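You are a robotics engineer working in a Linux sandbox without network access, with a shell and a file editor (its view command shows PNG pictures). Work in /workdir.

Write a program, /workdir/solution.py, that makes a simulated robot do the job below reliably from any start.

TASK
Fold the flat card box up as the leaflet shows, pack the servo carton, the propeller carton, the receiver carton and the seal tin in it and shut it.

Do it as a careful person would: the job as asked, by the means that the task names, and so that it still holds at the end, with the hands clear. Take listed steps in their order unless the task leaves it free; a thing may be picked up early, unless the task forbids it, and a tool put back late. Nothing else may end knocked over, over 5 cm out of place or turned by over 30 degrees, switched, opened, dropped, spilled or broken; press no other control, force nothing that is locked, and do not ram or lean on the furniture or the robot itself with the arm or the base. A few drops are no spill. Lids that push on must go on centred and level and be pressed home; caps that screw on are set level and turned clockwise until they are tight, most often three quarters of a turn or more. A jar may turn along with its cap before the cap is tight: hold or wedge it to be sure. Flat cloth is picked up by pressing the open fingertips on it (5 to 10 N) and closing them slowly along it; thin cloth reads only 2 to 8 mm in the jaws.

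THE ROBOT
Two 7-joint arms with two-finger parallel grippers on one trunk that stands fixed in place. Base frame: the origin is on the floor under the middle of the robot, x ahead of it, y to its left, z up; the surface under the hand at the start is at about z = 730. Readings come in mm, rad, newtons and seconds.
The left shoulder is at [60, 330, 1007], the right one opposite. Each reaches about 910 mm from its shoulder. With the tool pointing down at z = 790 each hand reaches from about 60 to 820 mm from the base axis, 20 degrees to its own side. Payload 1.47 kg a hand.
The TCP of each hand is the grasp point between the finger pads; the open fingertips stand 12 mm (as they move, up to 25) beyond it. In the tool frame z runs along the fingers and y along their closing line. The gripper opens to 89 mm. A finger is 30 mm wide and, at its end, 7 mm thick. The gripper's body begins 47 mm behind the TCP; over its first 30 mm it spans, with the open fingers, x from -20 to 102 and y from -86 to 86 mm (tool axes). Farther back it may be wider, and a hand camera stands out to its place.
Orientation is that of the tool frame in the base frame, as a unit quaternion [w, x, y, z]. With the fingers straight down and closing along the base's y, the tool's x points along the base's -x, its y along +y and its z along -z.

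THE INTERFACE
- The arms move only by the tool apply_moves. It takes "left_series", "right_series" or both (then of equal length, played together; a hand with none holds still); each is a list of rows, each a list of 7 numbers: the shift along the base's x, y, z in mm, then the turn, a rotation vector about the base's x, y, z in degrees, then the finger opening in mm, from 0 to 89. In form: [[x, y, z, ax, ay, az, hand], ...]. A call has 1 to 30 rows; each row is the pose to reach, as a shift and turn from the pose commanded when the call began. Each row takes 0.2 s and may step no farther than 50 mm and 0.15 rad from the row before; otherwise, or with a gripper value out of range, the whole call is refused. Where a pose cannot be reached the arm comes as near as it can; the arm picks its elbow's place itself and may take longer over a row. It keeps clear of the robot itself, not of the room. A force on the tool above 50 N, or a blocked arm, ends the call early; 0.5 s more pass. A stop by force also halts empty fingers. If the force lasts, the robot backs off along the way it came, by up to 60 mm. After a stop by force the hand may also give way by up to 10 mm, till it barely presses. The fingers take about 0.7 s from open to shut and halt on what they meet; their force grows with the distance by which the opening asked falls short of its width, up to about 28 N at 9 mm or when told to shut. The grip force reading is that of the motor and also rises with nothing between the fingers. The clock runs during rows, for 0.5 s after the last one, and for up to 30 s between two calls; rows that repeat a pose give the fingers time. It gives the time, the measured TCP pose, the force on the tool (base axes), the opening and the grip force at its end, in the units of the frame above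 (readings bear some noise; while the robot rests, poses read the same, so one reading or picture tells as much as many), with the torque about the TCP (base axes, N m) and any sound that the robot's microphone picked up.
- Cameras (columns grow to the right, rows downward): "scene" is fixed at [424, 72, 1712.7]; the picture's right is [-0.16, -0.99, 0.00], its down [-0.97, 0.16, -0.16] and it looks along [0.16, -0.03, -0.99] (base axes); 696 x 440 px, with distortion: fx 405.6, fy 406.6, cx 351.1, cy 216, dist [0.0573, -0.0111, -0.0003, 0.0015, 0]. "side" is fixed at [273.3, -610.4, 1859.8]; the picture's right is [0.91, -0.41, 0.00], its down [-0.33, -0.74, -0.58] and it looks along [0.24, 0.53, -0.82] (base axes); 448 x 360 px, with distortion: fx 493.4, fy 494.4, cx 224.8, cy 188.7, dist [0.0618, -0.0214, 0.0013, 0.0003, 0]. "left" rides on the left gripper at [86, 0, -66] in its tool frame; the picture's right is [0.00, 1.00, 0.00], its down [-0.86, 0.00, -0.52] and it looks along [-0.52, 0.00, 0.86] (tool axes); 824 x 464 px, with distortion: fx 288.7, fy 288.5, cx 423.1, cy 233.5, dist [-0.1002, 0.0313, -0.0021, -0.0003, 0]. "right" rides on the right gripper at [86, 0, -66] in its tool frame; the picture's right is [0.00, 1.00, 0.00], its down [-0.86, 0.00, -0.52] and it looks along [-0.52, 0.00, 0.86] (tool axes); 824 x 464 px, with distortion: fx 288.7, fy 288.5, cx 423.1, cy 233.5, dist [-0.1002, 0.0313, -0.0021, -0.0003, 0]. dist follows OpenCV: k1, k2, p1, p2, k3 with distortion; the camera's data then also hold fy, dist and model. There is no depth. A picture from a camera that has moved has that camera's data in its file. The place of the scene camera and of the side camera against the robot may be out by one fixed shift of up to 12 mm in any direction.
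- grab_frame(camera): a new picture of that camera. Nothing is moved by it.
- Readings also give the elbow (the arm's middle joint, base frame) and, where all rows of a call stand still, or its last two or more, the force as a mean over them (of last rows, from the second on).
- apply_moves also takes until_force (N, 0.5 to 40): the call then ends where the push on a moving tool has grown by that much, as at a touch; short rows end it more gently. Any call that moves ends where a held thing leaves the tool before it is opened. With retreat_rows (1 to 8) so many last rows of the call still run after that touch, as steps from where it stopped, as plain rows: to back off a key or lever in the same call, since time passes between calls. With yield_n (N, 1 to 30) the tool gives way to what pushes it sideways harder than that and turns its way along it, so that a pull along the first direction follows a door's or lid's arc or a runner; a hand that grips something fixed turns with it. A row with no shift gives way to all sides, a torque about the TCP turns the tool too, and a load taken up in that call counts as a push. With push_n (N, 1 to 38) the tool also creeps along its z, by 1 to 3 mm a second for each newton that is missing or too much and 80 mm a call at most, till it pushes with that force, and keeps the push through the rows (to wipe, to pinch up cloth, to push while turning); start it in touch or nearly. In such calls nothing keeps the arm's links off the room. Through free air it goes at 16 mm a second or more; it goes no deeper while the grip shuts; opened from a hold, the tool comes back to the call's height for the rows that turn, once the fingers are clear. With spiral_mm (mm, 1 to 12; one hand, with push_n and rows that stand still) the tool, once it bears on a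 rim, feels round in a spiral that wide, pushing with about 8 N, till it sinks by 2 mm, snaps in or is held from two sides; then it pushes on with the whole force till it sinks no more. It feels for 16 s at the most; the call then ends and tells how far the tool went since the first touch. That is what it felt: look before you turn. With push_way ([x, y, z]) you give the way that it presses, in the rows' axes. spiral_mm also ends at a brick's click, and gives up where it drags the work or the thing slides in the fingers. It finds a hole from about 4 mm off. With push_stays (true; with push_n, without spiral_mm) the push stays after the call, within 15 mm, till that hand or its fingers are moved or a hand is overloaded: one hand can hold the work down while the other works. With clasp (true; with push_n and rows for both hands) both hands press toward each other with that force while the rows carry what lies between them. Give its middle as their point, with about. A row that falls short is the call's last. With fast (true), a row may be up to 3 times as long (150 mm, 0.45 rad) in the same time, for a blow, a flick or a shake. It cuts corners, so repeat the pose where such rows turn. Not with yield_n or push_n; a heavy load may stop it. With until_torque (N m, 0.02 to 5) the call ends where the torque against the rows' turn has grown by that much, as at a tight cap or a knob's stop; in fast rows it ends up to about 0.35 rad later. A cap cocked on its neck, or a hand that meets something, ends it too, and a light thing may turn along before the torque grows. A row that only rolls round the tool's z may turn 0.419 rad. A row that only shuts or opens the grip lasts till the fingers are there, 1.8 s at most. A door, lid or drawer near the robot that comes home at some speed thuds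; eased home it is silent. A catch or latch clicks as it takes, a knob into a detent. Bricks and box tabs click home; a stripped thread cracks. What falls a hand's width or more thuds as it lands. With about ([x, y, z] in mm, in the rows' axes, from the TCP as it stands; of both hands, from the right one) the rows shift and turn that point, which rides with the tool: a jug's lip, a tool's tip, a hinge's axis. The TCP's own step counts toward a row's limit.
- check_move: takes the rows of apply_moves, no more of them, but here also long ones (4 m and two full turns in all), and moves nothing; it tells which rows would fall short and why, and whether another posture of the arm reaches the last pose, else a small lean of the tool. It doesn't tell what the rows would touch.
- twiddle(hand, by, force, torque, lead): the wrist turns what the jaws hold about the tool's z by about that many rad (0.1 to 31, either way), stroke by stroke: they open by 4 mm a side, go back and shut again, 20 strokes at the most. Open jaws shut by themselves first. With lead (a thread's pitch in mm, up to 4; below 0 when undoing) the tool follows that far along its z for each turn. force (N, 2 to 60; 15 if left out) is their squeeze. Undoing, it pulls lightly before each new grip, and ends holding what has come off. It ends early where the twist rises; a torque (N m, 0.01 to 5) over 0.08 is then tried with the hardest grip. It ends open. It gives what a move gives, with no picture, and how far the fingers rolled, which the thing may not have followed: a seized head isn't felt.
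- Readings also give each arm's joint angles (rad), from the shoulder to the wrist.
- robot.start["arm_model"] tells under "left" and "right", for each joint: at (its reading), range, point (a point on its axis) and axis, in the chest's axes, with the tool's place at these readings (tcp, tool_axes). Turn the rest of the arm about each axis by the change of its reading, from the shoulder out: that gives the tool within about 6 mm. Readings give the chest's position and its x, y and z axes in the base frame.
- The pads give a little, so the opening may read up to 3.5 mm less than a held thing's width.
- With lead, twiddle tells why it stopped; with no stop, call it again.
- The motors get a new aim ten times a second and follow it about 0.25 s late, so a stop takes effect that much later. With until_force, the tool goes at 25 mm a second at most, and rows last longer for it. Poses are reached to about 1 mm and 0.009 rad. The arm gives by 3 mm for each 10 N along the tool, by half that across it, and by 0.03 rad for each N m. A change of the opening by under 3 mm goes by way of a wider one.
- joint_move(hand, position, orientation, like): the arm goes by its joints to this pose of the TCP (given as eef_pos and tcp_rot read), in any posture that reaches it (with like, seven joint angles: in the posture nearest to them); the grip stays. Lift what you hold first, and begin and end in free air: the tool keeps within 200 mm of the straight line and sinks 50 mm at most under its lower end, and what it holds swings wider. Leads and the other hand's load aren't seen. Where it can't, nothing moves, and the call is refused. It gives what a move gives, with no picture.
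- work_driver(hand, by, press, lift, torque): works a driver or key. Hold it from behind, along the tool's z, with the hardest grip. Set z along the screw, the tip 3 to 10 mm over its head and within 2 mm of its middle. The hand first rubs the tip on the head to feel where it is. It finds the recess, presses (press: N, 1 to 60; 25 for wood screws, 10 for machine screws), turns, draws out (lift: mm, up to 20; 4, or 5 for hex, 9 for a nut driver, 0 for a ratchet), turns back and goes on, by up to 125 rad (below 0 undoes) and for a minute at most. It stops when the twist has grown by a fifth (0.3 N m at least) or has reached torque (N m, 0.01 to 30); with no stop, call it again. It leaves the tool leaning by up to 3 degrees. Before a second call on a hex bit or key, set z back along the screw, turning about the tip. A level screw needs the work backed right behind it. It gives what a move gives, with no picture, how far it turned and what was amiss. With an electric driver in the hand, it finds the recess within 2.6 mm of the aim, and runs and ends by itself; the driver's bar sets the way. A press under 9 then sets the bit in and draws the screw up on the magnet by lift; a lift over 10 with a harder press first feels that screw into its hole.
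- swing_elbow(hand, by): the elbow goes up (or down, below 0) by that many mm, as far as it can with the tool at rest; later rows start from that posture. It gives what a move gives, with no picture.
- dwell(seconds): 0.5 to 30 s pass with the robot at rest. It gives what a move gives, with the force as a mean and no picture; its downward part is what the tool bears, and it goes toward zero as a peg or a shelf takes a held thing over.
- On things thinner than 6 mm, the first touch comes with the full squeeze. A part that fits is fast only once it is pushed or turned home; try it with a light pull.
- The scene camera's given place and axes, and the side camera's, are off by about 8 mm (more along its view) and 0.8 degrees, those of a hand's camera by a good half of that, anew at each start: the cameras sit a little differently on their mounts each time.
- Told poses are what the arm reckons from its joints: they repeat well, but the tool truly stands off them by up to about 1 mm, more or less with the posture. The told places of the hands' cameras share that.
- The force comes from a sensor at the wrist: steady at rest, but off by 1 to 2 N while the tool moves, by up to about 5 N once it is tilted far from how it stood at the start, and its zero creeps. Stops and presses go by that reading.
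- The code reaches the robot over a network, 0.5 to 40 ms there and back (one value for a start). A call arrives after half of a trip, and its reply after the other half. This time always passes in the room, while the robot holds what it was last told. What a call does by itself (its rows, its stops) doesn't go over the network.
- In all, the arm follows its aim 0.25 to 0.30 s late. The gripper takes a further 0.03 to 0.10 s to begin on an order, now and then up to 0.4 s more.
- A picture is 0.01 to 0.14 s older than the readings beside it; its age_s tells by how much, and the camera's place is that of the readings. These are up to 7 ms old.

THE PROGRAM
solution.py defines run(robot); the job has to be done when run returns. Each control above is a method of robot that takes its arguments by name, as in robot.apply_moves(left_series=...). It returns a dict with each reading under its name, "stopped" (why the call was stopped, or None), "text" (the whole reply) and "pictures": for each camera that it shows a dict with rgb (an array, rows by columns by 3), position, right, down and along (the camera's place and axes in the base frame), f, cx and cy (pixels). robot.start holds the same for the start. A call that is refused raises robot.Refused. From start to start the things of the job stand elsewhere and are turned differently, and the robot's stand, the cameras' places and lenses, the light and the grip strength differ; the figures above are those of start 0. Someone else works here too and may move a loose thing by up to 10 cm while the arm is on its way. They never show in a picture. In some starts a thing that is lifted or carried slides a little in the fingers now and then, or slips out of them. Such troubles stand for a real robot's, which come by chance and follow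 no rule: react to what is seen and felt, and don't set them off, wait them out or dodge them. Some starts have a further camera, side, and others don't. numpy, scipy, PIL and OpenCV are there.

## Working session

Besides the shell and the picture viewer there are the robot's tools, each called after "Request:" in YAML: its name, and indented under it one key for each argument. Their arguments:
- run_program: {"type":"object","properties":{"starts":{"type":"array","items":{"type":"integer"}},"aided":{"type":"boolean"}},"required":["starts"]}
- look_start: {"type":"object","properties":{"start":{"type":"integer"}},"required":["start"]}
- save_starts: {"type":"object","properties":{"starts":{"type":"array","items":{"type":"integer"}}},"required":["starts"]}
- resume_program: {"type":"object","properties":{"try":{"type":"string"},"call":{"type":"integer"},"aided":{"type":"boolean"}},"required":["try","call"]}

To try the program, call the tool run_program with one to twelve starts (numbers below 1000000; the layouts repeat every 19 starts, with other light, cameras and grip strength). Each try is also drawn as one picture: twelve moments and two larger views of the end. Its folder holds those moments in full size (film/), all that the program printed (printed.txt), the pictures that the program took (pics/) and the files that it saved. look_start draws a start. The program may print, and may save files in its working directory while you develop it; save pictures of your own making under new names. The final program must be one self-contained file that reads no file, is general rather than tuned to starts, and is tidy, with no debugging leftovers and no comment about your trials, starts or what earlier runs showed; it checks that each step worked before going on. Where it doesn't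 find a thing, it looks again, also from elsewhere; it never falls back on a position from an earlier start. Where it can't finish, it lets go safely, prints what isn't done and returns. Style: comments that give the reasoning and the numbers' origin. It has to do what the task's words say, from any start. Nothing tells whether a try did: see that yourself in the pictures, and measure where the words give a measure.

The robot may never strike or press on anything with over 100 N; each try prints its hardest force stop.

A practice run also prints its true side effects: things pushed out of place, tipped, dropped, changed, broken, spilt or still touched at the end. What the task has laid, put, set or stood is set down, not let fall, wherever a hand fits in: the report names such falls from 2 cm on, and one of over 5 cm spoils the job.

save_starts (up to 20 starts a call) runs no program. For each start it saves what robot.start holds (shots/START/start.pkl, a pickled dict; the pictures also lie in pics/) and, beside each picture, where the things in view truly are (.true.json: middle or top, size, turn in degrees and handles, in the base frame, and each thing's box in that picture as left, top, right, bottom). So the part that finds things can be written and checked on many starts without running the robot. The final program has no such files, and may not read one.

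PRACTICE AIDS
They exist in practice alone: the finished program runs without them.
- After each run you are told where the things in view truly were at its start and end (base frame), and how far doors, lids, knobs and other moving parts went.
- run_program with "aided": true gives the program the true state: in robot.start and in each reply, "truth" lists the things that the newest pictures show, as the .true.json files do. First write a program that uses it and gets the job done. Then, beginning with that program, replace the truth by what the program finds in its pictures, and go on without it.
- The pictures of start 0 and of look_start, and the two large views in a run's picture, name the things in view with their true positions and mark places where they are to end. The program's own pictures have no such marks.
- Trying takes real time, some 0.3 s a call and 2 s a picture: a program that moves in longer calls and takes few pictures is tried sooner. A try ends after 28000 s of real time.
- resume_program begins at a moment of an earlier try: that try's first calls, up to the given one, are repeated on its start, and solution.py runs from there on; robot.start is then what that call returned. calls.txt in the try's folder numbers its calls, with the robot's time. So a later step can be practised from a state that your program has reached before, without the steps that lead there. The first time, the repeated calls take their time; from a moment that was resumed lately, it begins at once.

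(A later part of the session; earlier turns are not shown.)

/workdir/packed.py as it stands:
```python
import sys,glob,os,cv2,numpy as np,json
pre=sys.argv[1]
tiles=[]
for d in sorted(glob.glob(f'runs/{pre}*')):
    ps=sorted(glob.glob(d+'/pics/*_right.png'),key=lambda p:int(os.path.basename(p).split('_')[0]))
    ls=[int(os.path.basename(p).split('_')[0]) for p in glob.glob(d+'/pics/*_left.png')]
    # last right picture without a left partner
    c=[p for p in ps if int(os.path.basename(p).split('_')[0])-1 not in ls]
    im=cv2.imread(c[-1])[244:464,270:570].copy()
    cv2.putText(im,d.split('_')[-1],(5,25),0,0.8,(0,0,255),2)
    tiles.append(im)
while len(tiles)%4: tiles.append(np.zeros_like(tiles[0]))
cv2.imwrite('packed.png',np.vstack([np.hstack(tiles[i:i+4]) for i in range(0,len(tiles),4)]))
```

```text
truly, at the start (base frame, mm): flat card box middle [403.0, 139.0, 731.0], turned -106.0 degrees; servo carton middle [345.0, -114.0, 740.0], turned 51.0 degrees; flat card box inside top [405.0, 139.0, 733.0], turned -106.0 degrees; propeller carton middle [428.0, -146.0, 739.0], turned -88.0 degrees; receiver carton middle [274.0, -25.0, 739.0], turned -179.0 degrees; seal tin middle [585.0, -116.0, 739.0], turned 179.0 degrees; flat card box left side middle [434.0, 243.0, 731.0], turned to 0.0 degrees (shut 90.0, open 0.0); flat card box back wall middle [500.0, 111.0, 731.0], turned to -0.0 degrees (shut 90.0, open 0.0); flat card box left back ear middle [530.0, 215.0, 731.0], turned to 0.0 degrees (shut 90.0, open 0.0); flat card box front wall middle [307.0, 168.0, 731.0], turned to -0.0 degrees (shut 90.0, open 0.0); flat card box left front ear middle [335.0, 272.0, 731.0], turned to -0.0 degrees (shut 90.0, open 0.0); flat card box right side middle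 [373.0, 36.0, 731.0], turned to 0.0 degrees (shut 90.0, open 0.0); flat card box wall top middle [280.0, 176.0, 731.0], turned to -0.0 degrees (shut 90.0, open 0.0); flat card box right back ear middle [469.0, 8.0, 731.0], turned to 0.0 degrees (shut 90.0, open 0.0); flat card box inner wall middle [254.0, 183.0, 731.0], turned to 0.0 degrees (shut 90.0, open 0.0); flat card box lid middle [592.0, 84.0, 731.0], turned to 0.0 degrees (shut 90.0, open 0.0)
truly, at the end (base frame, mm): flat card box middle [425.0, 109.0, 731.0], turned -90.0 degrees; servo carton middle [400.0, 141.0, 743.0], turned 0.0 degrees; flat card box inside top [427.0, 109.0, 733.0], turned -90.0 degrees; propeller carton middle [460.0, 144.0, 742.0], turned -90.0 degrees; receiver carton middle [400.0, 77.0, 742.0], turned 179.0 degrees; seal tin middle [460.0, 74.0, 742.0], turned 163.0 degrees; flat card box right lid wing middle [429.0, 30.0, 760.0], turned to 91.2 degrees (shut 90.0, open 0.0); flat card box left lid wing middle [429.0, 187.0, 760.0], turned to 93.9 degrees (shut 90.0, open 0.0); flat card box right side middle [425.0, 25.0, 756.0], turned to 89.6 degrees (shut 90.0, open 0.0); flat card box left side middle [425.0, 193.0, 756.0], turned to 89.7 degrees (shut 90.0, open 0.0); flat card box right back ear middle [498.0, 51.0, 756.0], turned to 89.4 degrees (shut 90.0, open 0.0); flat card box left back ear middle [499.0, 166.0, 756.0], turned to 89.4 degrees (shut 90.0, open 0.0); flat card box lid middle [432.0, 109.0, 779.0], turned to 93.3 degrees (shut 90.0, open 0.0); flat card box left front ear middle [352.0, 164.0, 756.0], turned to 89.6 degrees (shut 90.0, open 0.0); flat card box right front ear middle [351.0, 54.0, 756.0], turned to 89.6 degrees (shut 90.0, open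 0.0); flat card box wall top middle [351.0, 109.0, 780.0], turned to 84.3 degrees (shut 90.0, open 0.0)
truly, parts that move: flat card box left side turns from 90 (shut) to 0 (open) degrees: 0 at the start, 0 to 148.8 on the way, 89.7 at the end; flat card box back wall turns from 90 (shut) to 0 (open) degrees: -0 at the start, -0.2 to 90.5 on the way, 87.4 at the end; flat card box left back ear turns from 90 (shut) to 0 (open) degrees: 0 at the start, -37.4 to 151.9 on the way, 89.4 at the end; flat card box front wall turns from 90 (shut) to 0 (open) degrees: -0 at the start, -0 to 90.6 on the way, 89.4 at the end; flat card box left front ear turns from 90 (shut) to 0 (open) degrees: -0 at the start, -37.4 to 148.9 on the way, 89.6 at the end; flat card box right side turns from 90 (shut) to 0 (open) degrees: 0 at the start, 0 to 146.7 on the way, 89.6 at the end; flat card box wall top turns from 90 (shut) to 0 (open) degrees: -0 at the start, -0 to 98.2 on the way, 84.3 at the end; flat card box right back ear turns from 90 (shut) to 0 (open) degrees: 0 at the start, -27.9 to 152.9 on the way, 89.4 at the end
The box is folded, packed and shut.

start 85: the program ran to its end; ended at 921 s after 391 calls; force stops 0; side effects: none; picture: runs/054_start85/film.png
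truly, at the start (base frame, mm): flat card box middle [506.0, 58.0, 731.0], turned -116.0 degrees; servo carton middle [453.0, -274.0, 740.0], turned 111.0 degrees; flat card box inside top [507.0, 57.0, 733.0], turned -116.0 degrees; propeller carton middle [515.0, -193.0, 739.0], turned 39.0 degrees; receiver carton middle [349.0, -206.0, 739.0], turned -68.0 degrees; seal tin middle [704.0, -228.0, 739.0], turned -36.0 degrees; flat card box right side middle [458.0, -40.0, 731.0], turned to 0.0 degrees (shut 90.0, open 0.0); flat card box front wall middle [415.0, 101.0, 731.0], turned to -0.0 degrees (shut 90.0, open 0.0); flat card box right front ear middle [366.0, 5.0, 731.0], turned to -0.0 degrees (shut 90.0, open 0.0); flat card box wall top middle [390.0, 113.0, 731.0], turned to -0.0 degrees (shut 90.0, open 0.0); flat card box back wall middle [596.0, 14.0, 731.0], turned to -0.0 degrees (shut 90.0, open 0.0); flat card box inner wall middle [366.0, 125.0, 731.0], turned to 0.0 degrees (shut 90.0, open 0.0); flat card box right back ear middle [549.0, -83.0, 731.0], turned to 0.0 degrees (shut 90.0, open 0.0); flat card box left side middle [553.0, 155.0, 731.0], turned to 0.0 degrees (shut 90.0, open 0.0); flat card box left front ear middle [460.0, 199.0, 731.0], turned to -0.0 degrees (shut 90.0, open 0.0); flat card box left back ear middle [643.0, 111.0, 731.0], turned to 0.0 degrees (shut 90.0, open 0.0)
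truly, at the end (base frame, mm): flat card box middle [425.0, 58.0, 731.0], turned -90.0 degrees; servo carton middle [398.0, 27.0, 743.0], turned 180.0 degrees; flat card box inside top [427.0, 58.0, 733.0], turned -90.0 degrees; propeller carton middle [456.0, 93.0, 742.0], turned 0.0 degrees; receiver carton middle [398.0, 90.0, 742.0], turned -179.0 degrees; seal tin middle [457.0, 23.0, 742.0], turned -37.0 degrees; flat card box right lid wing middle [430.0, -21.0, 760.0], turned to 90.9 degrees (shut 90.0, open 0.0); flat card box left lid wing middle [429.0, 137.0, 760.0], turned to 92.1 degrees (shut 90.0, open 0.0); flat card box left side middle [425.0, 142.0, 756.0], turned to 89.7 degrees (shut 90.0, open 0.0); flat card box right side middle [426.0, -26.0, 756.0], turned to 89.6 degrees (shut 90.0, open 0.0); flat card box left back ear middle [498.0, 115.0, 756.0], turned to 89.4 degrees (shut 90.0, open 0.0); flat card box right back ear middle [499.0, 1.0, 756.0], turned to 89.4 degrees (shut 90.0, open 0.0); flat card box lid middle [432.0, 58.0, 779.0], turned to 93.2 degrees (shut 90.0, open 0.0); flat card box right front ear middle [352.0, 3.0, 756.0], turned to 89.6 degrees (shut 90.0, open 0.0); blue test plug middle [487.0, 267.0, 736.0], turned 90.0 degrees; flat card box left front ear middle [352.0, 112.0, 756.0], turned to 89.6 degrees (shut 90.0, open 0.0)
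truly, parts that move: flat card box right side turns from 90 (shut) to 0 (open) degrees: 0 at the start, 0 to 146.5 on the way, 89.6 at the end; flat card box front wall turns from 90 (shut) to 0 (open) degrees: -0 at the start, -0 to 90.6 on the way, 89.4 at the end; flat card box right front ear turns from 90 (shut) to 0 (open) degrees: -0 at the start, -27.9 to 148.1 on the way, 89.6 at the end; flat card box wall top turns from 90 (shut) to 0 (open) degrees: -0 at the start, -0 to 97.6 on the way, 85.3 at the end; flat card box back wall turns from 90 (shut) to 0 (open) degrees: -0 at the start, -0.4 to 90.5 on the way, 87.4 at the end; flat card box inner wall turns from 90 (shut) to 0 (open) degrees: 0 at the start, 0 to 109.8 on the way, 93.8 at the end; flat card box right back ear turns from 90 (shut) to 0 (open) degrees: 0 at the start, -27.9 to 153.9 on the way, 89.4 at the end; flat card box left side turns from 90 (shut) to 0 (open) degrees: 0 at the start, 0 to 148.5 on the way, 89.7 at the end
The box is folded, packed and shut.

start 86: the program ran to its end; ended at 919 s after 393 calls; force stops 0; side effects: none; picture: runs/054_start86/film.png
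truly, at the start (base frame, mm): flat card box middle [430.0, 57.0, 731.0], turned -62.0 degrees; servo carton middle [367.0, -238.0, 740.0], turned -158.0 degrees; flat card box inside top [431.0, 58.0, 733.0], turned -62.0 degrees; propeller carton middle [278.0, -164.0, 739.0], turned 144.0 degrees; receiver carton middle [562.0, -174.0, 739.0], turned -66.0 degrees; seal tin middle [468.0, -282.0, 739.0], turned 50.0 degrees; flat card box back wall middle [519.0, 104.0, 731.0], turned to 0.0 degrees (shut 90.0, open 0.0); flat card box right side middle [481.0, -38.0, 731.0], turned to 0.0 degrees (shut 90.0, open 0.0); flat card box right back ear middle [569.0, 9.0, 731.0], turned to 0.0 degrees (shut 90.0, open 0.0); flat card box left side middle [379.0, 152.0, 731.0], turned to -0.0 degrees (shut 90.0, open 0.0); flat card box front wall middle [341.0, 9.0, 731.0], turned to -0.0 degrees (shut 90.0, open 0.0); flat card box left back ear middle [467.0, 199.0, 731.0], turned to 0.0 degrees (shut 90.0, open 0.0); club t-shirt middle [516.0, -484.0, 732.0], its own corners (two of the hem, then the upper outer ends) [[271.0, -339.0, 732.0], [300.0, -671.0, 732.0], [653.0, -726.0, 733.0], [609.0, -223.0, 733.0]], the middle of its top edge [718.0, -467.0, 732.0], 100% lying open; flat card box wall top middle [317.0, -4.0, 731.0], turned to 0.0 degrees (shut 90.0, open 0.0); flat card box right front ear middle [391.0, -87.0, 731.0], turned to -0.0 degrees (shut 90.0, open 0.0); flat card box lid middle [603.0, 150.0, 731.0], turned to 0.0 degrees (shut 90.0, open 0.0)
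truly, at the end (base frame, mm): flat card box middle [422.0, 57.0, 731.0], turned -89.0 degrees; servo carton middle [394.0, 89.0, 743.0], turned -180.0 degrees; flat card box inside top [424.0, 57.0, 733.0], turned -89.0 degrees; propeller carton middle [453.0, 92.0, 742.0], turned 90.0 degrees; receiver carton middle [395.0, 25.0, 742.0], turned 0.0 degrees; seal tin middle [454.0, 22.0, 742.0], turned 37.0 degrees; flat card box right lid wing middle [427.0, -22.0, 761.0], turned to 90.5 degrees (shut 90.0, open 0.0); flat card box left lid wing middle [426.0, 135.0, 761.0], turned to 94.2 degrees (shut 90.0, open 0.0); flat card box right side middle [423.0, -27.0, 756.0], turned to 89.7 degrees (shut 90.0, open 0.0); flat card box left side middle [422.0, 141.0, 756.0], turned to 89.9 degrees (shut 90.0, open 0.0); flat card box left back ear middle [495.0, 115.0, 755.0], turned to 89.5 degrees (shut 90.0, open 0.0); flat card box right back ear middle [496.0, 0.0, 756.0], turned to 89.8 degrees (shut 90.0, open 0.0); flat card box right front ear middle [349.0, 1.0, 756.0], turned to 89.6 degrees (shut 90.0, open 0.0); flat card box lid middle [429.0, 57.0, 779.0], turned to 93.1 degrees (shut 90.0, open 0.0); flat card box left front ear middle [348.0, 111.0, 756.0], turned to 89.6 degrees (shut 90.0, open 0.0); flat card box wall top middle [349.0, 56.0, 780.0], turned to 86.3 degrees (shut 90.0, open 0.0)
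truly, parts that move: flat card box back wall turns from 90 (shut) to 0 (open) degrees: 0 at the start, -0.2 to 90.5 on the way, 87.4 at the end; flat card box right side turns from 90 (shut) to 0 (open) degrees: 0 at the start, 0 to 146.6 on the way, 89.7 at the end; flat card box right back ear turns from 90 (shut) to 0 (open) degrees: 0 at the start, -27.9 to 154.3 on the way, 89.8 at the end; flat card box left side turns from 90 (shut) to 0 (open) degrees: -0 at the start, -0 to 148.7 on the way, 89.9 at the end; flat card box front wall turns from 90 (shut) to 0 (open) degrees: -0 at the start, -0 to 90.6 on the way, 89.4 at the end; flat card box left back ear turns from 90 (shut) to 0 (open) degrees: 0 at the start, -37.2 to 153.7 on the way, 89.5 at the end; flat card box wall top turns from 90 (shut) to 0 (open) degrees: 0 at the start, 0 to 98 on the way, 86.3 at the end; flat card box right front ear turns from 90 (shut) to 0 (open) degrees: -0 at the start, -27.9 to 148 on the way, 89.6 at the end
The box is folded, packed and shut.

start 87: the program ran to its end; ended at 976 s after 423 calls; force stops 0; side effects: none; picture: runs/054_start87/film.png
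truly, at the start (base frame, mm): flat card box middle [343.0, 236.0, 731.0], turned -90.0 degrees; servo carton middle [265.0, 47.0, 740.0], turned -35.0 degrees; flat card box inside top [345.0, 236.0, 733.0], turned -90.0 degrees; propeller carton middle [432.0, -2.0, 739.0], turned 174.0 degrees; receiver carton middle [538.0, 17.0, 739.0], turned 46.0 degrees; seal tin middle [624.0, 4.0, 739.0], turned -127.0 degrees; club t-shirt middle [516.0, -334.0, 732.0], its own corners (two of the hem, then the upper outer ends) [[271.0, -189.0, 732.0], [300.0, -521.0, 732.0], [653.0, -576.0, 733.0], [609.0, -73.0, 733.0]], the middle of its top edge [718.0, -317.0, 732.0], 100% lying open; flat card box left back ear middle [443.0, 345.0, 731.0], turned to 0.0 degrees (shut 90.0, open 0.0); flat card box back wall middle [444.0, 237.0, 731.0], turned to -0.0 degrees (shut 90.0, open 0.0); flat card box left side middle [343.0, 345.0, 731.0], turned to 0.0 degrees (shut 90.0, open 0.0); flat card box left lid wing middle [542.0, 335.0, 731.0], turned to 0.0 degrees (shut 90.0, open 0.0); flat card box lid middle [539.0, 237.0, 731.0], turned to -0.0 degrees (shut 90.0, open 0.0); blue test plug middle [437.0, 467.0, 736.0], turned 90.0 degrees; flat card box right back ear middle [444.0, 129.0, 731.0], turned to 0.0 degrees (shut 90.0, open 0.0); flat card box right lid wing middle [543.0, 139.0, 731.0], turned to 0.0 degrees (shut 90.0, open 0.0); flat card box right side middle [343.0, 128.0, 731.0], turned to 0.0 degrees (shut 90.0, open 0.0)
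truly, at the end (base frame, mm): flat card box middle [425.0, 109.0, 731.0], turned -90.0 degrees; servo carton middle [399.0, 77.0, 743.0], turned -180.0 degrees; flat card box inside top [427.0, 109.0, 733.0], turned -90.0 degrees; propeller carton middle [459.0, 144.0, 742.0], turned 91.0 degrees; receiver carton middle [399.0, 141.0, 742.0], turned 0.0 degrees; seal tin middle [456.0, 74.0, 742.0], turned -152.0 degrees; flat card box right lid wing middle [430.0, 30.0, 761.0], turned to 90.5 degrees (shut 90.0, open 0.0); flat card box left lid wing middle [429.0, 188.0, 761.0], turned to 92.3 degrees (shut 90.0, open 0.0); flat card box right side middle [426.0, 25.0, 756.0], turned to 89.7 degrees (shut 90.0, open 0.0); flat card box left side middle [425.0, 193.0, 756.0], turned to 89.9 degrees (shut 90.0, open 0.0); flat card box right back ear middle [499.0, 53.0, 756.0], turned to 89.4 degrees (shut 90.0, open 0.0); flat card box left back ear middle [498.0, 167.0, 756.0], turned to 89.4 degrees (shut 90.0, open 0.0); flat card box lid middle [432.0, 109.0, 779.0], turned to 93.1 degrees (shut 90.0, open 0.0); flat card box right front ear middle [352.0, 54.0, 756.0], turned to 89.6 degrees (shut 90.0, open 0.0); flat card box left front ear middle [351.0, 164.0, 756.0], turned to 89.6 degrees (shut 90.0, open 0.0); flat card box wall top middle [352.0, 109.0, 780.0], turned to 86.1 degrees (shut 90.0, open 0.0)
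truly, parts that move: flat card box left back ear turns from 90 (shut) to 0 (open) degrees: 0 at the start, -36.7 to 151.4 on the way, 89.4 at the end; flat card box back wall turns from 90 (shut) to 0 (open) degrees: -0 at the start, -0.2 to 90.5 on the way, 87.4 at the end; flat card box left side turns from 90 (shut) to 0 (open) degrees: 0 at the start, 0 to 148.6 on the way, 89.9 at the end; flat card box left lid wing turns from 90 (shut) to 0 (open) degrees: 0 at the start, 0 to 154.4 on the way, 92.3 at the end; flat card box lid turns from 90 (shut) to 0 (open) degrees: -0 at the start, -0.5 to 93.1 on the way, 93.1 at the end; flat card box right back ear turns from 90 (shut) to 0 (open) degrees: 0 at the start, -30.1 to 150.7 on the way, 89.4 at the end; flat card box right lid wing turns from 90 (shut) to 0 (open) degrees: 0 at the start, 0 to 151.4 on the way, 90.5 at the end; flat card box right side turns from 90 (shut) to 0 (open) degrees: 0 at the start, 0 to 147.2 on the way, 89.7 at the end
Trying again: stopped in row 13 (right hand): the held thing left the tool; the commanded pose is now the measured one
The box is folded, packed and shut.
```

```bash
cd /workdir && python3 packed.py 054_ && ls runs/054_start76 && cat runs/054_start76/printed.txt | tail -20
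```

```text
calls.txt
film
film.png
pics
printed.txt
solution.py
Trying again: stopped in row 16 (right hand): the held thing left the tool; the commanded pose is now the measured one
The box is folded, packed and shut.
```

View /workdir/packed.png

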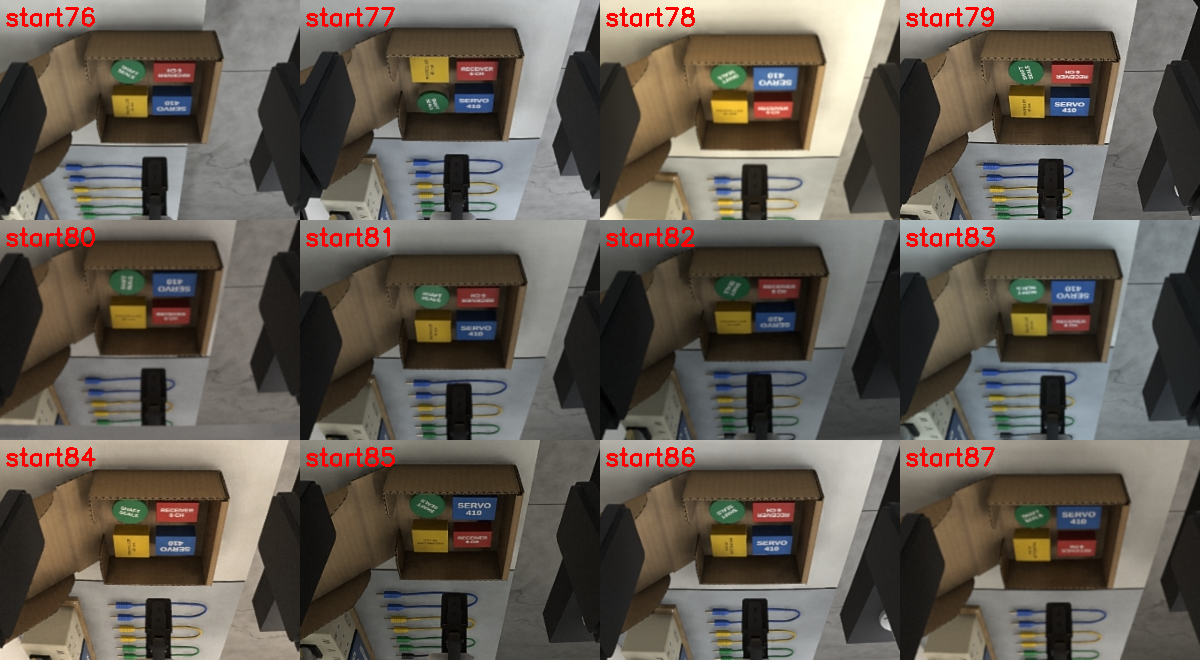

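View /workdir/runs/054_start76/film.png

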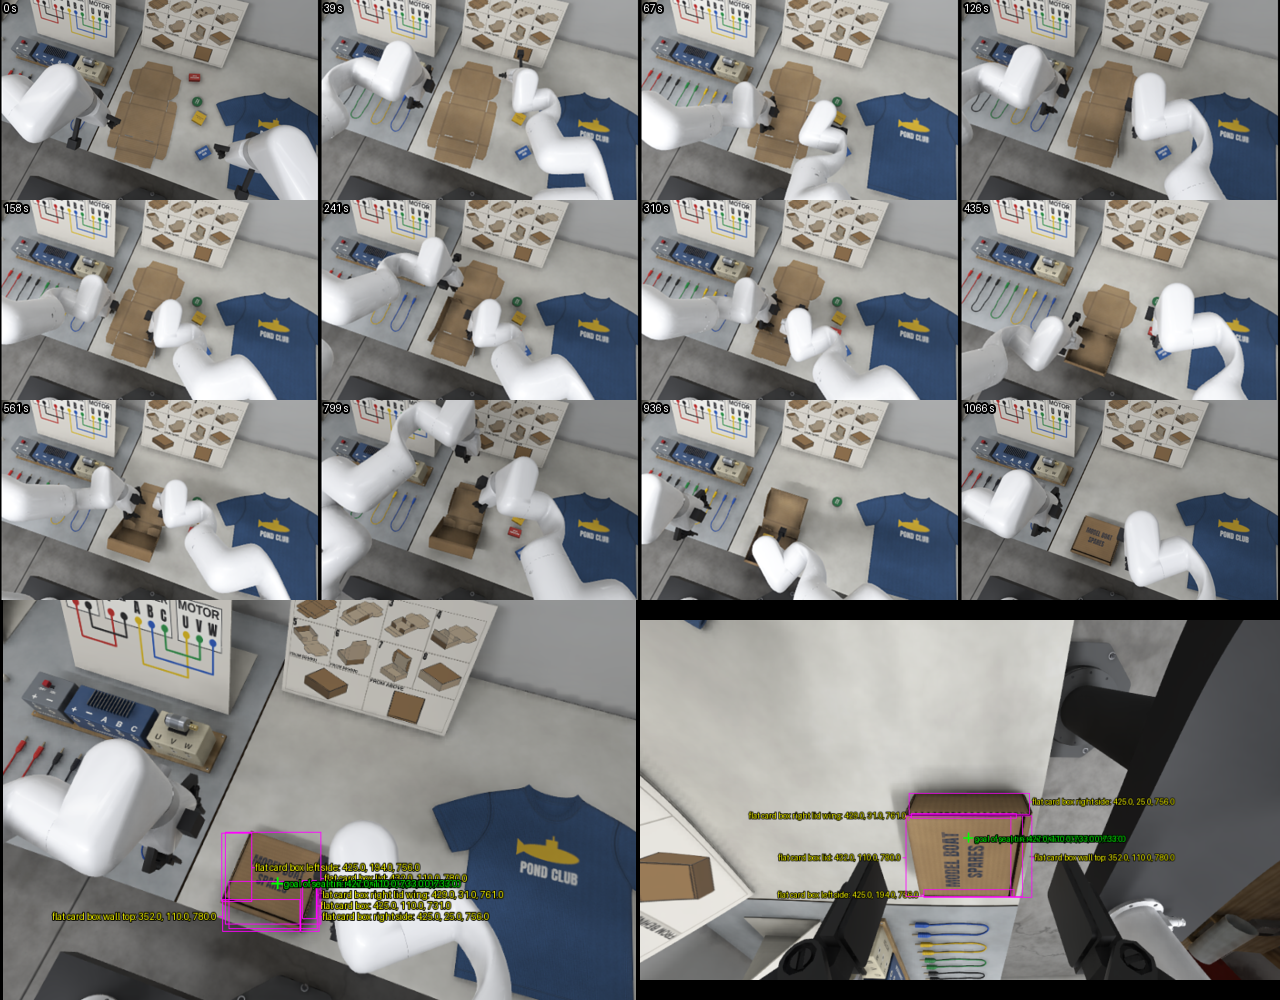

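Request:
run_program:
  starts: [88,89,90,91,92,93,94,95,96,97,98,99]

```text
start 88: the program ran to its end; ended at 1018 s after 449 calls; force stops 0; side effects: none; picture: runs/055_start88/film.png
truly, at the start (base frame, mm): flat card box middle [389.0, 165.0, 731.0], turned -98.0 degrees; servo carton middle [286.0, -154.0, 740.0], turned -1.0 degrees; flat card box inside top [391.0, 165.0, 733.0], turned -98.0 degrees; propeller carton middle [384.0, -30.0, 739.0], turned 79.0 degrees; receiver carton middle [414.0, -125.0, 739.0], turned -109.0 degrees; seal tin middle [565.0, -91.0, 739.0], turned -49.0 degrees; flat card box left side middle [404.0, 272.0, 731.0], turned to 0.0 degrees (shut 90.0, open 0.0); flat card box back wall middle [489.0, 151.0, 731.0], turned to -0.0 degrees (shut 90.0, open 0.0); flat card box left back ear middle [504.0, 258.0, 731.0], turned to 0.0 degrees (shut 90.0, open 0.0); flat card box front wall middle [289.0, 179.0, 731.0], turned to -0.0 degrees (shut 90.0, open 0.0); flat card box left front ear middle [303.0, 286.0, 731.0], turned to -0.0 degrees (shut 90.0, open 0.0); flat card box right side middle [374.0, 58.0, 731.0], turned to 0.0 degrees (shut 90.0, open 0.0); flat card box wall top middle [262.0, 183.0, 731.0], turned to -0.0 degrees (shut 90.0, open 0.0); blue test plug middle [437.0, 367.0, 736.0], turned 90.0 degrees; flat card box right back ear middle [473.0, 44.0, 731.0], turned to 0.0 degrees (shut 90.0, open 0.0); flat card box inner wall middle [236.0, 187.0, 731.0], turned to -0.0 degrees (shut 90.0, open 0.0)
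truly, at the end (base frame, mm): flat card box middle [424.0, 109.0, 731.0], turned -90.0 degrees; servo carton middle [397.0, 79.0, 743.0], turned 0.0 degrees; flat card box inside top [426.0, 109.0, 733.0], turned -90.0 degrees; propeller carton middle [456.0, 146.0, 742.0], turned -90.0 degrees; receiver carton middle [398.0, 142.0, 742.0], turned -180.0 degrees; seal tin middle [455.0, 76.0, 742.0], turned -75.0 degrees; flat card box right lid wing middle [428.0, 30.0, 760.0], turned to 91.5 degrees (shut 90.0, open 0.0); flat card box right side middle [423.0, 26.0, 756.0], turned to 90.3 degrees (shut 90.0, open 0.0); flat card box left lid wing middle [429.0, 188.0, 760.0], turned to 94.0 degrees (shut 90.0, open 0.0); flat card box left side middle [425.0, 193.0, 756.0], turned to 89.8 degrees (shut 90.0, open 0.0); flat card box right back ear middle [497.0, 52.0, 755.0], turned to 89.4 degrees (shut 90.0, open 0.0); flat card box lid middle [431.0, 109.0, 778.0], turned to 93.6 degrees (shut 90.0, open 0.0); flat card box right front ear middle [350.0, 55.0, 755.0], turned to 89.6 degrees (shut 90.0, open 0.0); flat card box left back ear middle [498.0, 166.0, 756.0], turned to 89.4 degrees (shut 90.0, open 0.0); flat card box left front ear middle [351.0, 165.0, 756.0], turned to 89.6 degrees (shut 90.0, open 0.0); flat card box wall top middle [350.0, 110.0, 780.0], turned to 88.7 degrees (shut 90.0, open 0.0)
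truly, parts that move: flat card box left side turns from 90 (shut) to 0 (open) degrees: 0 at the start, 0 to 148.5 on the way, 89.8 at the end; flat card box back wall turns from 90 (shut) to 0 (open) degrees: -0 at the start, -0.3 to 90.5 on the way, 87.4 at the end; flat card box left back ear turns from 90 (shut) to 0 (open) degrees: 0 at the start, -36 to 152.2 on the way, 89.4 at the end; flat card box front wall turns from 90 (shut) to 0 (open) degrees: -0 at the start, -0 to 90.5 on the way, 89.4 at the end; flat card box left front ear turns from 90 (shut) to 0 (open) degrees: -0 at the start, -36.1 to 151.7 on the way, 89.6 at the end; flat card box right side turns from 90 (shut) to 0 (open) degrees: 0 at the start, 0 to 147.3 on the way, 90.3 at the end; flat card box wall top turns from 90 (shut) to 0 (open) degrees: -0 at the start, -0 to 98.2 on the way, 88.7 at the end; flat card box right back ear turns from 90 (shut) to 0 (open) degrees: 0 at the start, -30.6 to 151 on the way, 89.4 at the end
Trying again: stopped in row 10 (right hand): the held thing left the tool; the commanded pose is now the measured one
Trying again: stopped in row 14 (right hand): the held thing left the tool; the commanded pose is now the measured one
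The box is folded, packed and shut.

start 89: the program ran to its end; ended at 1015 s after 433 calls; force stops 0; side effects: none; picture: runs/055_start89/film.png
truly, at the start (base frame, mm): flat card box middle [354.0, 197.0, 731.0], turned -96.0 degrees; servo carton middle [310.0, -108.0, 740.0], turned -161.0 degrees; flat card box inside top [356.0, 197.0, 733.0], turned -96.0 degrees; propeller carton middle [560.0, -27.0, 739.0], turned 33.0 degrees; receiver carton middle [434.0, -79.0, 739.0], turned -30.0 degrees; seal tin middle [649.0, 51.0, 739.0], turned -96.0 degrees; blue test plug middle [437.0, 417.0, 736.0], turned 90.0 degrees; flat card box left back ear middle [466.0, 293.0, 731.0], turned to 0.0 degrees (shut 90.0, open 0.0); flat card box left lid wing middle [563.0, 272.0, 731.0], turned to 0.0 degrees (shut 90.0, open 0.0); blue test plug middle [437.0, 463.0, 736.0], turned 90.0 degrees; yellow test plug middle [437.0, 512.0, 736.0], turned 90.0 degrees; flat card box left side middle [366.0, 304.0, 731.0], turned to 0.0 degrees (shut 90.0, open 0.0); blue test lead middle [342.0, 440.0, 733.0]; yellow test plug middle [437.0, 558.0, 736.0], turned 90.0 degrees; flat card box back wall middle [455.0, 186.0, 731.0], turned to -0.0 degrees (shut 90.0, open 0.0); flat card box lid middle [549.0, 175.0, 731.0], turned to -0.0 degrees (shut 90.0, open 0.0)
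truly, at the end (base frame, mm): flat card box middle [426.0, 110.0, 731.0], turned -90.0 degrees; servo carton middle [398.0, 79.0, 743.0], turned 180.0 degrees; flat card box inside top [428.0, 110.0, 733.0], turned -90.0 degrees; propeller carton middle [457.0, 145.0, 742.0], turned 0.0 degrees; receiver carton middle [399.0, 142.0, 742.0], turned -1.0 degrees; seal tin middle [458.0, 75.0, 742.0], turned -146.0 degrees; flat card box right lid wing middle [430.0, 31.0, 760.0], turned to 90.9 degrees (shut 90.0, open 0.0); flat card box left lid wing middle [430.0, 189.0, 760.0], turned to 93.1 degrees (shut 90.0, open 0.0); flat card box right side middle [426.0, 26.0, 756.0], turned to 89.7 degrees (shut 90.0, open 0.0); flat card box left side middle [426.0, 194.0, 756.0], turned to 90.2 degrees (shut 90.0, open 0.0); flat card box right back ear middle [499.0, 53.0, 756.0], turned to 89.4 degrees (shut 90.0, open 0.0); flat card box left back ear middle [499.0, 167.0, 755.0], turned to 89.4 degrees (shut 90.0, open 0.0); flat card box lid middle [433.0, 110.0, 779.0], turned to 93.3 degrees (shut 90.0, open 0.0); flat card box right front ear middle [352.0, 55.0, 756.0], turned to 89.6 degrees (shut 90.0, open 0.0); flat card box left front ear middle [353.0, 165.0, 755.0], turned to 89.6 degrees (shut 90.0, open 0.0); flat card box wall top middle [352.0, 110.0, 780.0], turned to 86.9 degrees (shut 90.0, open 0.0)
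truly, parts that move: flat card box left back ear turns from 90 (shut) to 0 (open) degrees: 0 at the start, -44.6 to 151.3 on the way, 89.4 at the end; flat card box left lid wing turns from 90 (shut) to 0 (open) degrees: 0 at the start, 0 to 155.6 on the way, 93.1 at the end; flat card box left side turns from 90 (shut) to 0 (open) degrees: 0 at the start, 0 to 150.6 on the way, 90.2 at the end; flat card box back wall turns from 90 (shut) to 0 (open) degrees: -0 at the start, -0.1 to 90.5 on the way, 87.4 at the end; flat card box lid turns from 90 (shut) to 0 (open) degrees: -0 at the start, -0.8 to 93.3 on the way, 93.3 at the end; flat card box left front ear turns from 90 (shut) to 0 (open) degrees: -0 at the start, -44.7 to 150.3 on the way, 89.6 at the end; flat card box right side turns from 90 (shut) to 0 (open) degrees: 0 at the start, 0 to 147.1 on the way, 89.7 at the end; flat card box right front ear turns from 90 (shut) to 0 (open) degrees: -0 at the start, -30 to 151.2 on the way, 89.6 at the end
The box is folded, packed and shut.

start 90: the program ran to its end; ended at 943 s after 406 calls; force stops 0; side effects: none; picture: runs/055_start90/film.png
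truly, at the start (base frame, mm): flat card box middle [382.0, 152.0, 731.0], turned -98.0 degrees; servo carton middle [316.0, -38.0, 740.0], turned 87.0 degrees; flat card box inside top [384.0, 152.0, 733.0], turned -98.0 degrees; propeller carton middle [428.0, -104.0, 739.0], turned -6.0 degrees; receiver carton middle [512.0, -73.0, 739.0], turned 86.0 degrees; seal tin middle [714.0, -107.0, 739.0], turned 144.0 degrees; flat card box back wall middle [482.0, 137.0, 731.0], turned to -0.0 degrees (shut 90.0, open 0.0); flat card box left back ear middle [497.0, 244.0, 731.0], turned to 0.0 degrees (shut 90.0, open 0.0); flat card box lid middle [577.0, 123.0, 731.0], turned to -0.0 degrees (shut 90.0, open 0.0); flat card box left side middle [398.0, 259.0, 731.0], turned to 0.0 degrees (shut 90.0, open 0.0); flat card box left lid wing middle [594.0, 220.0, 731.0], turned to 0.0 degrees (shut 90.0, open 0.0); flat card box right back ear middle [466.0, 31.0, 731.0], turned to 0.0 degrees (shut 90.0, open 0.0); flat card box right lid wing middle [565.0, 26.0, 731.0], turned to 0.0 degrees (shut 90.0, open 0.0); flat card box right side middle [367.0, 45.0, 731.0], turned to 0.0 degrees (shut 90.0, open 0.0); flat card box lid flap middle [667.0, 110.0, 731.0], turned to 0.0 degrees (shut 90.0, open 0.0); flat card box front wall middle [283.0, 167.0, 731.0], turned to -0.0 degrees (shut 90.0, open 0.0)
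truly, at the end (base frame, mm): flat card box middle [423.0, 110.0, 731.0], turned -90.0 degrees; servo carton middle [397.0, 78.0, 743.0], turned -1.0 degrees; flat card box inside top [425.0, 110.0, 733.0], turned -90.0 degrees; propeller carton middle [455.0, 144.0, 742.0], turned 0.0 degrees; receiver carton middle [397.0, 143.0, 742.0], turned 0.0 degrees; seal tin middle [455.0, 74.0, 742.0], turned 127.0 degrees; flat card box left lid wing middle [428.0, 189.0, 761.0], turned to 93.0 degrees (shut 90.0, open 0.0); flat card box right lid wing middle [427.0, 31.0, 761.0], turned to 92.3 degrees (shut 90.0, open 0.0); flat card box left side middle [424.0, 194.0, 756.0], turned to 89.8 degrees (shut 90.0, open 0.0); flat card box right side middle [423.0, 26.0, 756.0], turned to 89.8 degrees (shut 90.0, open 0.0); flat card box left back ear middle [497.0, 167.0, 756.0], turned to 89.4 degrees (shut 90.0, open 0.0); flat card box right back ear middle [496.0, 53.0, 756.0], turned to 89.7 degrees (shut 90.0, open 0.0); flat card box lid middle [430.0, 110.0, 779.0], turned to 92.8 degrees (shut 90.0, open 0.0); flat card box left front ear middle [350.0, 165.0, 756.0], turned to 89.6 degrees (shut 90.0, open 0.0); flat card box right front ear middle [350.0, 56.0, 756.0], turned to 89.6 degrees (shut 90.0, open 0.0); flat card box wall top middle [350.0, 111.0, 780.0], turned to 85.3 degrees (shut 90.0, open 0.0)
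truly, parts that move: flat card box back wall turns from 90 (shut) to 0 (open) degrees: -0 at the start, -0.2 to 90.5 on the way, 87.4 at the end; flat card box left back ear turns from 90 (shut) to 0 (open) degrees: 0 at the start, -34.7 to 151 on the way, 89.4 at the end; flat card box lid turns from 90 (shut) to 0 (open) degrees: -0 at the start, -0.5 to 92.8 on the way, 92.8 at the end; flat card box left side turns from 90 (shut) to 0 (open) degrees: 0 at the start, 0 to 148.2 on the way, 89.8 at the end; flat card box left lid wing turns from 90 (shut) to 0 (open) degrees: 0 at the start, 0 to 155.4 on the way, 93 at the end; flat card box right back ear turns from 90 (shut) to 0 (open) degrees: 0 at the start, -28.4 to 156.6 on the way, 89.7 at the end; flat card box right lid wing turns from 90 (shut) to 0 (open) degrees: 0 at the start, 0 to 154.3 on the way, 92.3 at the end; flat card box right side turns from 90 (shut) to 0 (open) degrees: 0 at the start, 0 to 146.8 on the way, 89.8 at the end
The box is folded, packed and shut.

start 91: the program ran to its end; ended at 974 s after 430 calls; force stops 0; side effects: none; picture: runs/055_start91/film.png
truly, at the start (base frame, mm): flat card box middle [497.0, 269.0, 731.0], turned -107.0 degrees; servo carton middle [311.0, 117.0, 740.0], turned -35.0 degrees; flat card box inside top [499.0, 269.0, 733.0], turned -107.0 degrees; propeller carton middle [398.0, -25.0, 739.0], turned 168.0 degrees; receiver carton middle [695.0, -3.0, 739.0], turned -119.0 degrees; seal tin middle [490.0, 35.0, 739.0], turned 170.0 degrees; flat card box front wall middle [400.0, 298.0, 731.0], turned to -0.0 degrees (shut 90.0, open 0.0); flat card box wall top middle [374.0, 306.0, 731.0], turned to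 -0.0 degrees (shut 90.0, open 0.0); flat card box inner wall middle [348.0, 313.0, 731.0], turned to -0.0 degrees (shut 90.0, open 0.0); flat card box left front ear middle [430.0, 402.0, 731.0], turned to -0.0 degrees (shut 90.0, open 0.0); flat card box right back ear middle [562.0, 137.0, 731.0], turned to 0.0 degrees (shut 90.0, open 0.0); flat card box right front ear middle [368.0, 195.0, 731.0], turned to -0.0 degrees (shut 90.0, open 0.0); flat card box left side middle [528.0, 373.0, 731.0], turned to 0.0 degrees (shut 90.0, open 0.0); flat card box right side middle [466.0, 165.0, 731.0], turned to 0.0 degrees (shut 90.0, open 0.0); flat card box right lid wing middle [660.0, 118.0, 731.0], turned to 0.0 degrees (shut 90.0, open 0.0); blue test plug middle [487.0, 467.0, 736.0], turned 90.0 degrees
truly, at the end (base frame, mm): flat card box middle [426.0, 110.0, 731.0], turned -90.0 degrees; servo carton middle [398.0, 142.0, 743.0], turned -180.0 degrees; flat card box inside top [428.0, 110.0, 733.0], turned -90.0 degrees; propeller carton middle [457.0, 75.0, 742.0], turned 90.0 degrees; receiver carton middle [399.0, 78.0, 742.0], turned -180.0 degrees; seal tin middle [457.0, 145.0, 742.0], turned 125.0 degrees; flat card box right lid wing middle [430.0, 31.0, 760.0], turned to 91.8 degrees (shut 90.0, open 0.0); flat card box left lid wing middle [430.0, 188.0, 760.0], turned to 93.6 degrees (shut 90.0, open 0.0); flat card box right side middle [426.0, 26.0, 756.0], turned to 90.2 degrees (shut 90.0, open 0.0); flat card box left side middle [426.0, 194.0, 756.0], turned to 89.7 degrees (shut 90.0, open 0.0); flat card box right back ear middle [500.0, 53.0, 755.0], turned to 89.4 degrees (shut 90.0, open 0.0); flat card box lid middle [433.0, 110.0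, 779.0], turned to 93.3 degrees (shut 90.0, open 0.0); flat card box right front ear middle [353.0, 55.0, 755.0], turned to 89.6 degrees (shut 90.0, open 0.0); flat card box left back ear middle [499.0, 167.0, 756.0], turned to 89.4 degrees (shut 90.0, open 0.0); flat card box left front ear middle [352.0, 164.0, 756.0], turned to 89.6 degrees (shut 90.0, open 0.0); flat card box wall top middle [352.0, 109.0, 780.0], turned to 85.2 degrees (shut 90.0, open 0.0)
truly, parts that move: flat card box front wall turns from 90 (shut) to 0 (open) degrees: -0 at the start, -0 to 90.5 on the way, 89.4 at the end; flat card box wall top turns from 90 (shut) to 0 (open) degrees: -0 at the start, -0 to 97.8 on the way, 85.2 at the end; flat card box inner wall turns from 90 (shut) to 0 (open) degrees: -0 at the start, -0 to 109.1 on the way, 93.9 at the end; flat card box left front ear turns from 90 (shut) to 0 (open) degrees: -0 at the start, -33.5 to 149.7 on the way, 89.6 at the end; flat card box right back ear turns from 90 (shut) to 0 (open) degrees: 0 at the start, -21.5 to 152.4 on the way, 89.4 at the end; flat card box right front ear turns from 90 (shut) to 0 (open) degrees: -0 at the start, -21.5 to 150.1 on the way, 89.6 at the end; flat card box left side turns from 90 (shut) to 0 (open) degrees: 0 at the start, 0 to 147.9 on the way, 89.7 at the end; flat card box right side turns from 90 (shut) to 0 (open) degrees: 0 at the start, 0 to 143.7 on the way, 90.2 at the end
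Trying again: the fingers did not shut on the servo carton
The box is folded, packed and shut.

start 92: the program ran to its end; ended at 947 s after 414 calls; force stops 0; side effects: none; picture: runs/055_start92/film.png
truly, at the start (base frame, mm): flat card box middle [471.0, 90.0, 731.0], turned -81.0 degrees; servo carton middle [400.0, -110.0, 740.0], turned 85.0 degrees; flat card box inside top [472.0, 91.0, 733.0], turned -81.0 degrees; propeller carton middle [596.0, -180.0, 739.0], turned -98.0 degrees; receiver carton middle [654.0, -53.0, 739.0], turned 15.0 degrees; seal tin middle [537.0, -94.0, 739.0], turned 98.0 degrees; flat card box back wall middle [570.0, 106.0, 731.0], turned to -0.0 degrees (shut 90.0, open 0.0); flat card box left back ear middle [553.0, 212.0, 731.0], turned to 0.0 degrees (shut 90.0, open 0.0); flat card box left lid wing middle [652.0, 218.0, 731.0], turned to 0.0 degrees (shut 90.0, open 0.0); flat card box lid middle [665.0, 121.0, 731.0], turned to 0.0 degrees (shut 90.0, open 0.0); flat card box left side middle [454.0, 197.0, 731.0], turned to 0.0 degrees (shut 90.0, open 0.0); flat card box right back ear middle [586.0, -1.0, 731.0], turned to 0.0 degrees (shut 90.0, open 0.0); blue test plug middle [487.0, 317.0, 736.0], turned 90.0 degrees; flat card box right lid wing middle [683.0, 24.0, 731.0], turned to 0.0 degrees (shut 90.0, open 0.0); flat card box lid flap middle [754.0, 135.0, 731.0], turned to 0.0 degrees (shut 90.0, open 0.0); flat card box right side middle [487.0, -17.0, 731.0], turned to 0.0 degrees (shut 90.0, open 0.0)
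truly, at the end (base frame, mm): flat card box middle [424.0, 91.0, 731.0], turned -90.0 degrees; servo carton middle [397.0, 123.0, 743.0], turned 0.0 degrees; flat card box inside top [426.0, 91.0, 733.0], turned -90.0 degrees; propeller carton middle [456.0, 55.0, 742.0], turned -91.0 degrees; receiver carton middle [396.0, 60.0, 742.0], turned -1.0 degrees; seal tin middle [455.0, 126.0, 742.0], turned 49.0 degrees; flat card box right lid wing middle [428.0, 12.0, 761.0], turned to 92.8 degrees (shut 90.0, open 0.0); flat card box left lid wing middle [429.0, 169.0, 761.0], turned to 93.1 degrees (shut 90.0, open 0.0); flat card box right side middle [424.0, 7.0, 756.0], turned to 90.4 degrees (shut 90.0, open 0.0); flat card box left side middle [425.0, 175.0, 756.0], turned to 90.0 degrees (shut 90.0, open 0.0); flat card box right back ear middle [498.0, 33.0, 755.0], turned to 89.4 degrees (shut 90.0, open 0.0); flat card box lid middle [432.0, 90.0, 779.0], turned to 92.9 degrees (shut 90.0, open 0.0); flat card box left back ear middle [498.0, 147.0, 755.0], turned to 89.4 degrees (shut 90.0, open 0.0); flat card box right front ear middle [351.0, 36.0, 755.0], turned to 89.6 degrees (shut 90.0, open 0.0); flat card box left front ear middle [351.0, 146.0, 756.0], turned to 89.6 degrees (shut 90.0, open 0.0); blue test plug middle [487.0, 317.0, 736.0], turned 90.0 degrees
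truly, parts that move: flat card box back wall turns from 90 (shut) to 0 (open) degrees: -0 at the start, -0.3 to 90.5 on the way, 87.4 at the end; flat card box left back ear turns from 90 (shut) to 0 (open) degrees: 0 at the start, -31.2 to 153.1 on the way, 89.4 at the end; flat card box left lid wing turns from 90 (shut) to 0 (open) degrees: 0 at the start, 0 to 155.5 on the way, 93.1 at the end; flat card box lid turns from 90 (shut) to 0 (open) degrees: 0 at the start, -0.4 to 92.9 on the way, 92.9 at the end; flat card box left side turns from 90 (shut) to 0 (open) degrees: 0 at the start, 0 to 147.4 on the way, 90 at the end; flat card box right back ear turns from 90 (shut) to 0 (open) degrees: 0 at the start, -27.9 to 151.6 on the way, 89.4 at the end; flat card box right lid wing turns from 90 (shut) to 0 (open) degrees: 0 at the start, 0 to 155.1 on the way, 92.8 at the end; flat card box lid flap turns from 90 (shut) to 0 (open) degrees: 0 at the start, 0 to 124.1 on the way, 86.7 at the end
The box is folded, packed and shut.

start 93: the program ran to its end; ended at 982 s after 432 calls; force stops 0; side effects: none; picture: runs/055_start93/film.png
truly, at the start (base frame, mm): flat card box middle [565.0, 140.0, 731.0], turned -77.0 degrees; servo carton middle [359.0, 63.0, 740.0], turned 95.0 degrees; flat card box inside top [567.0, 141.0, 733.0], turned -77.0 degrees; propeller carton middle [797.0, -45.0, 739.0], turned -135.0 degrees; receiver carton middle [432.0, -139.0, 739.0], turned -169.0 degrees; seal tin middle [634.0, -46.0, 739.0], turned 33.0 degrees; club t-shirt middle [616.0, -384.0, 732.0], its own corners (two of the hem, then the upper outer ends) [[371.0, -239.0, 732.0], [400.0, -570.0, 732.0], [753.0, -626.0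, 733.0], [709.0, -123.0, 733.0]], the middle of its top edge [818.0, -366.0, 732.0], 100% lying open; flat card box left front ear middle [441.0, 223.0, 731.0], turned to -0.0 degrees (shut 90.0, open 0.0); flat card box right front ear middle [489.0, 12.0, 731.0], turned to -0.0 degrees (shut 90.0, open 0.0); flat card box right side middle [589.0, 35.0, 731.0], turned to 0.0 degrees (shut 90.0, open 0.0); flat card box inner wall middle [414.0, 106.0, 731.0], turned to 0.0 degrees (shut 90.0, open 0.0); flat card box wall top middle [440.0, 112.0, 731.0], turned to -0.0 degrees (shut 90.0, open 0.0); flat card box front wall middle [467.0, 118.0, 731.0], turned to -0.0 degrees (shut 90.0, open 0.0); flat card box left side middle [541.0, 246.0, 731.0], turned to 0.0 degrees (shut 90.0, open 0.0); blue test lead middle [442.0, 441.0, 733.0]; flat card box right back ear middle [686.0, 57.0, 731.0], turned to 0.0 degrees (shut 90.0, open 0.0)
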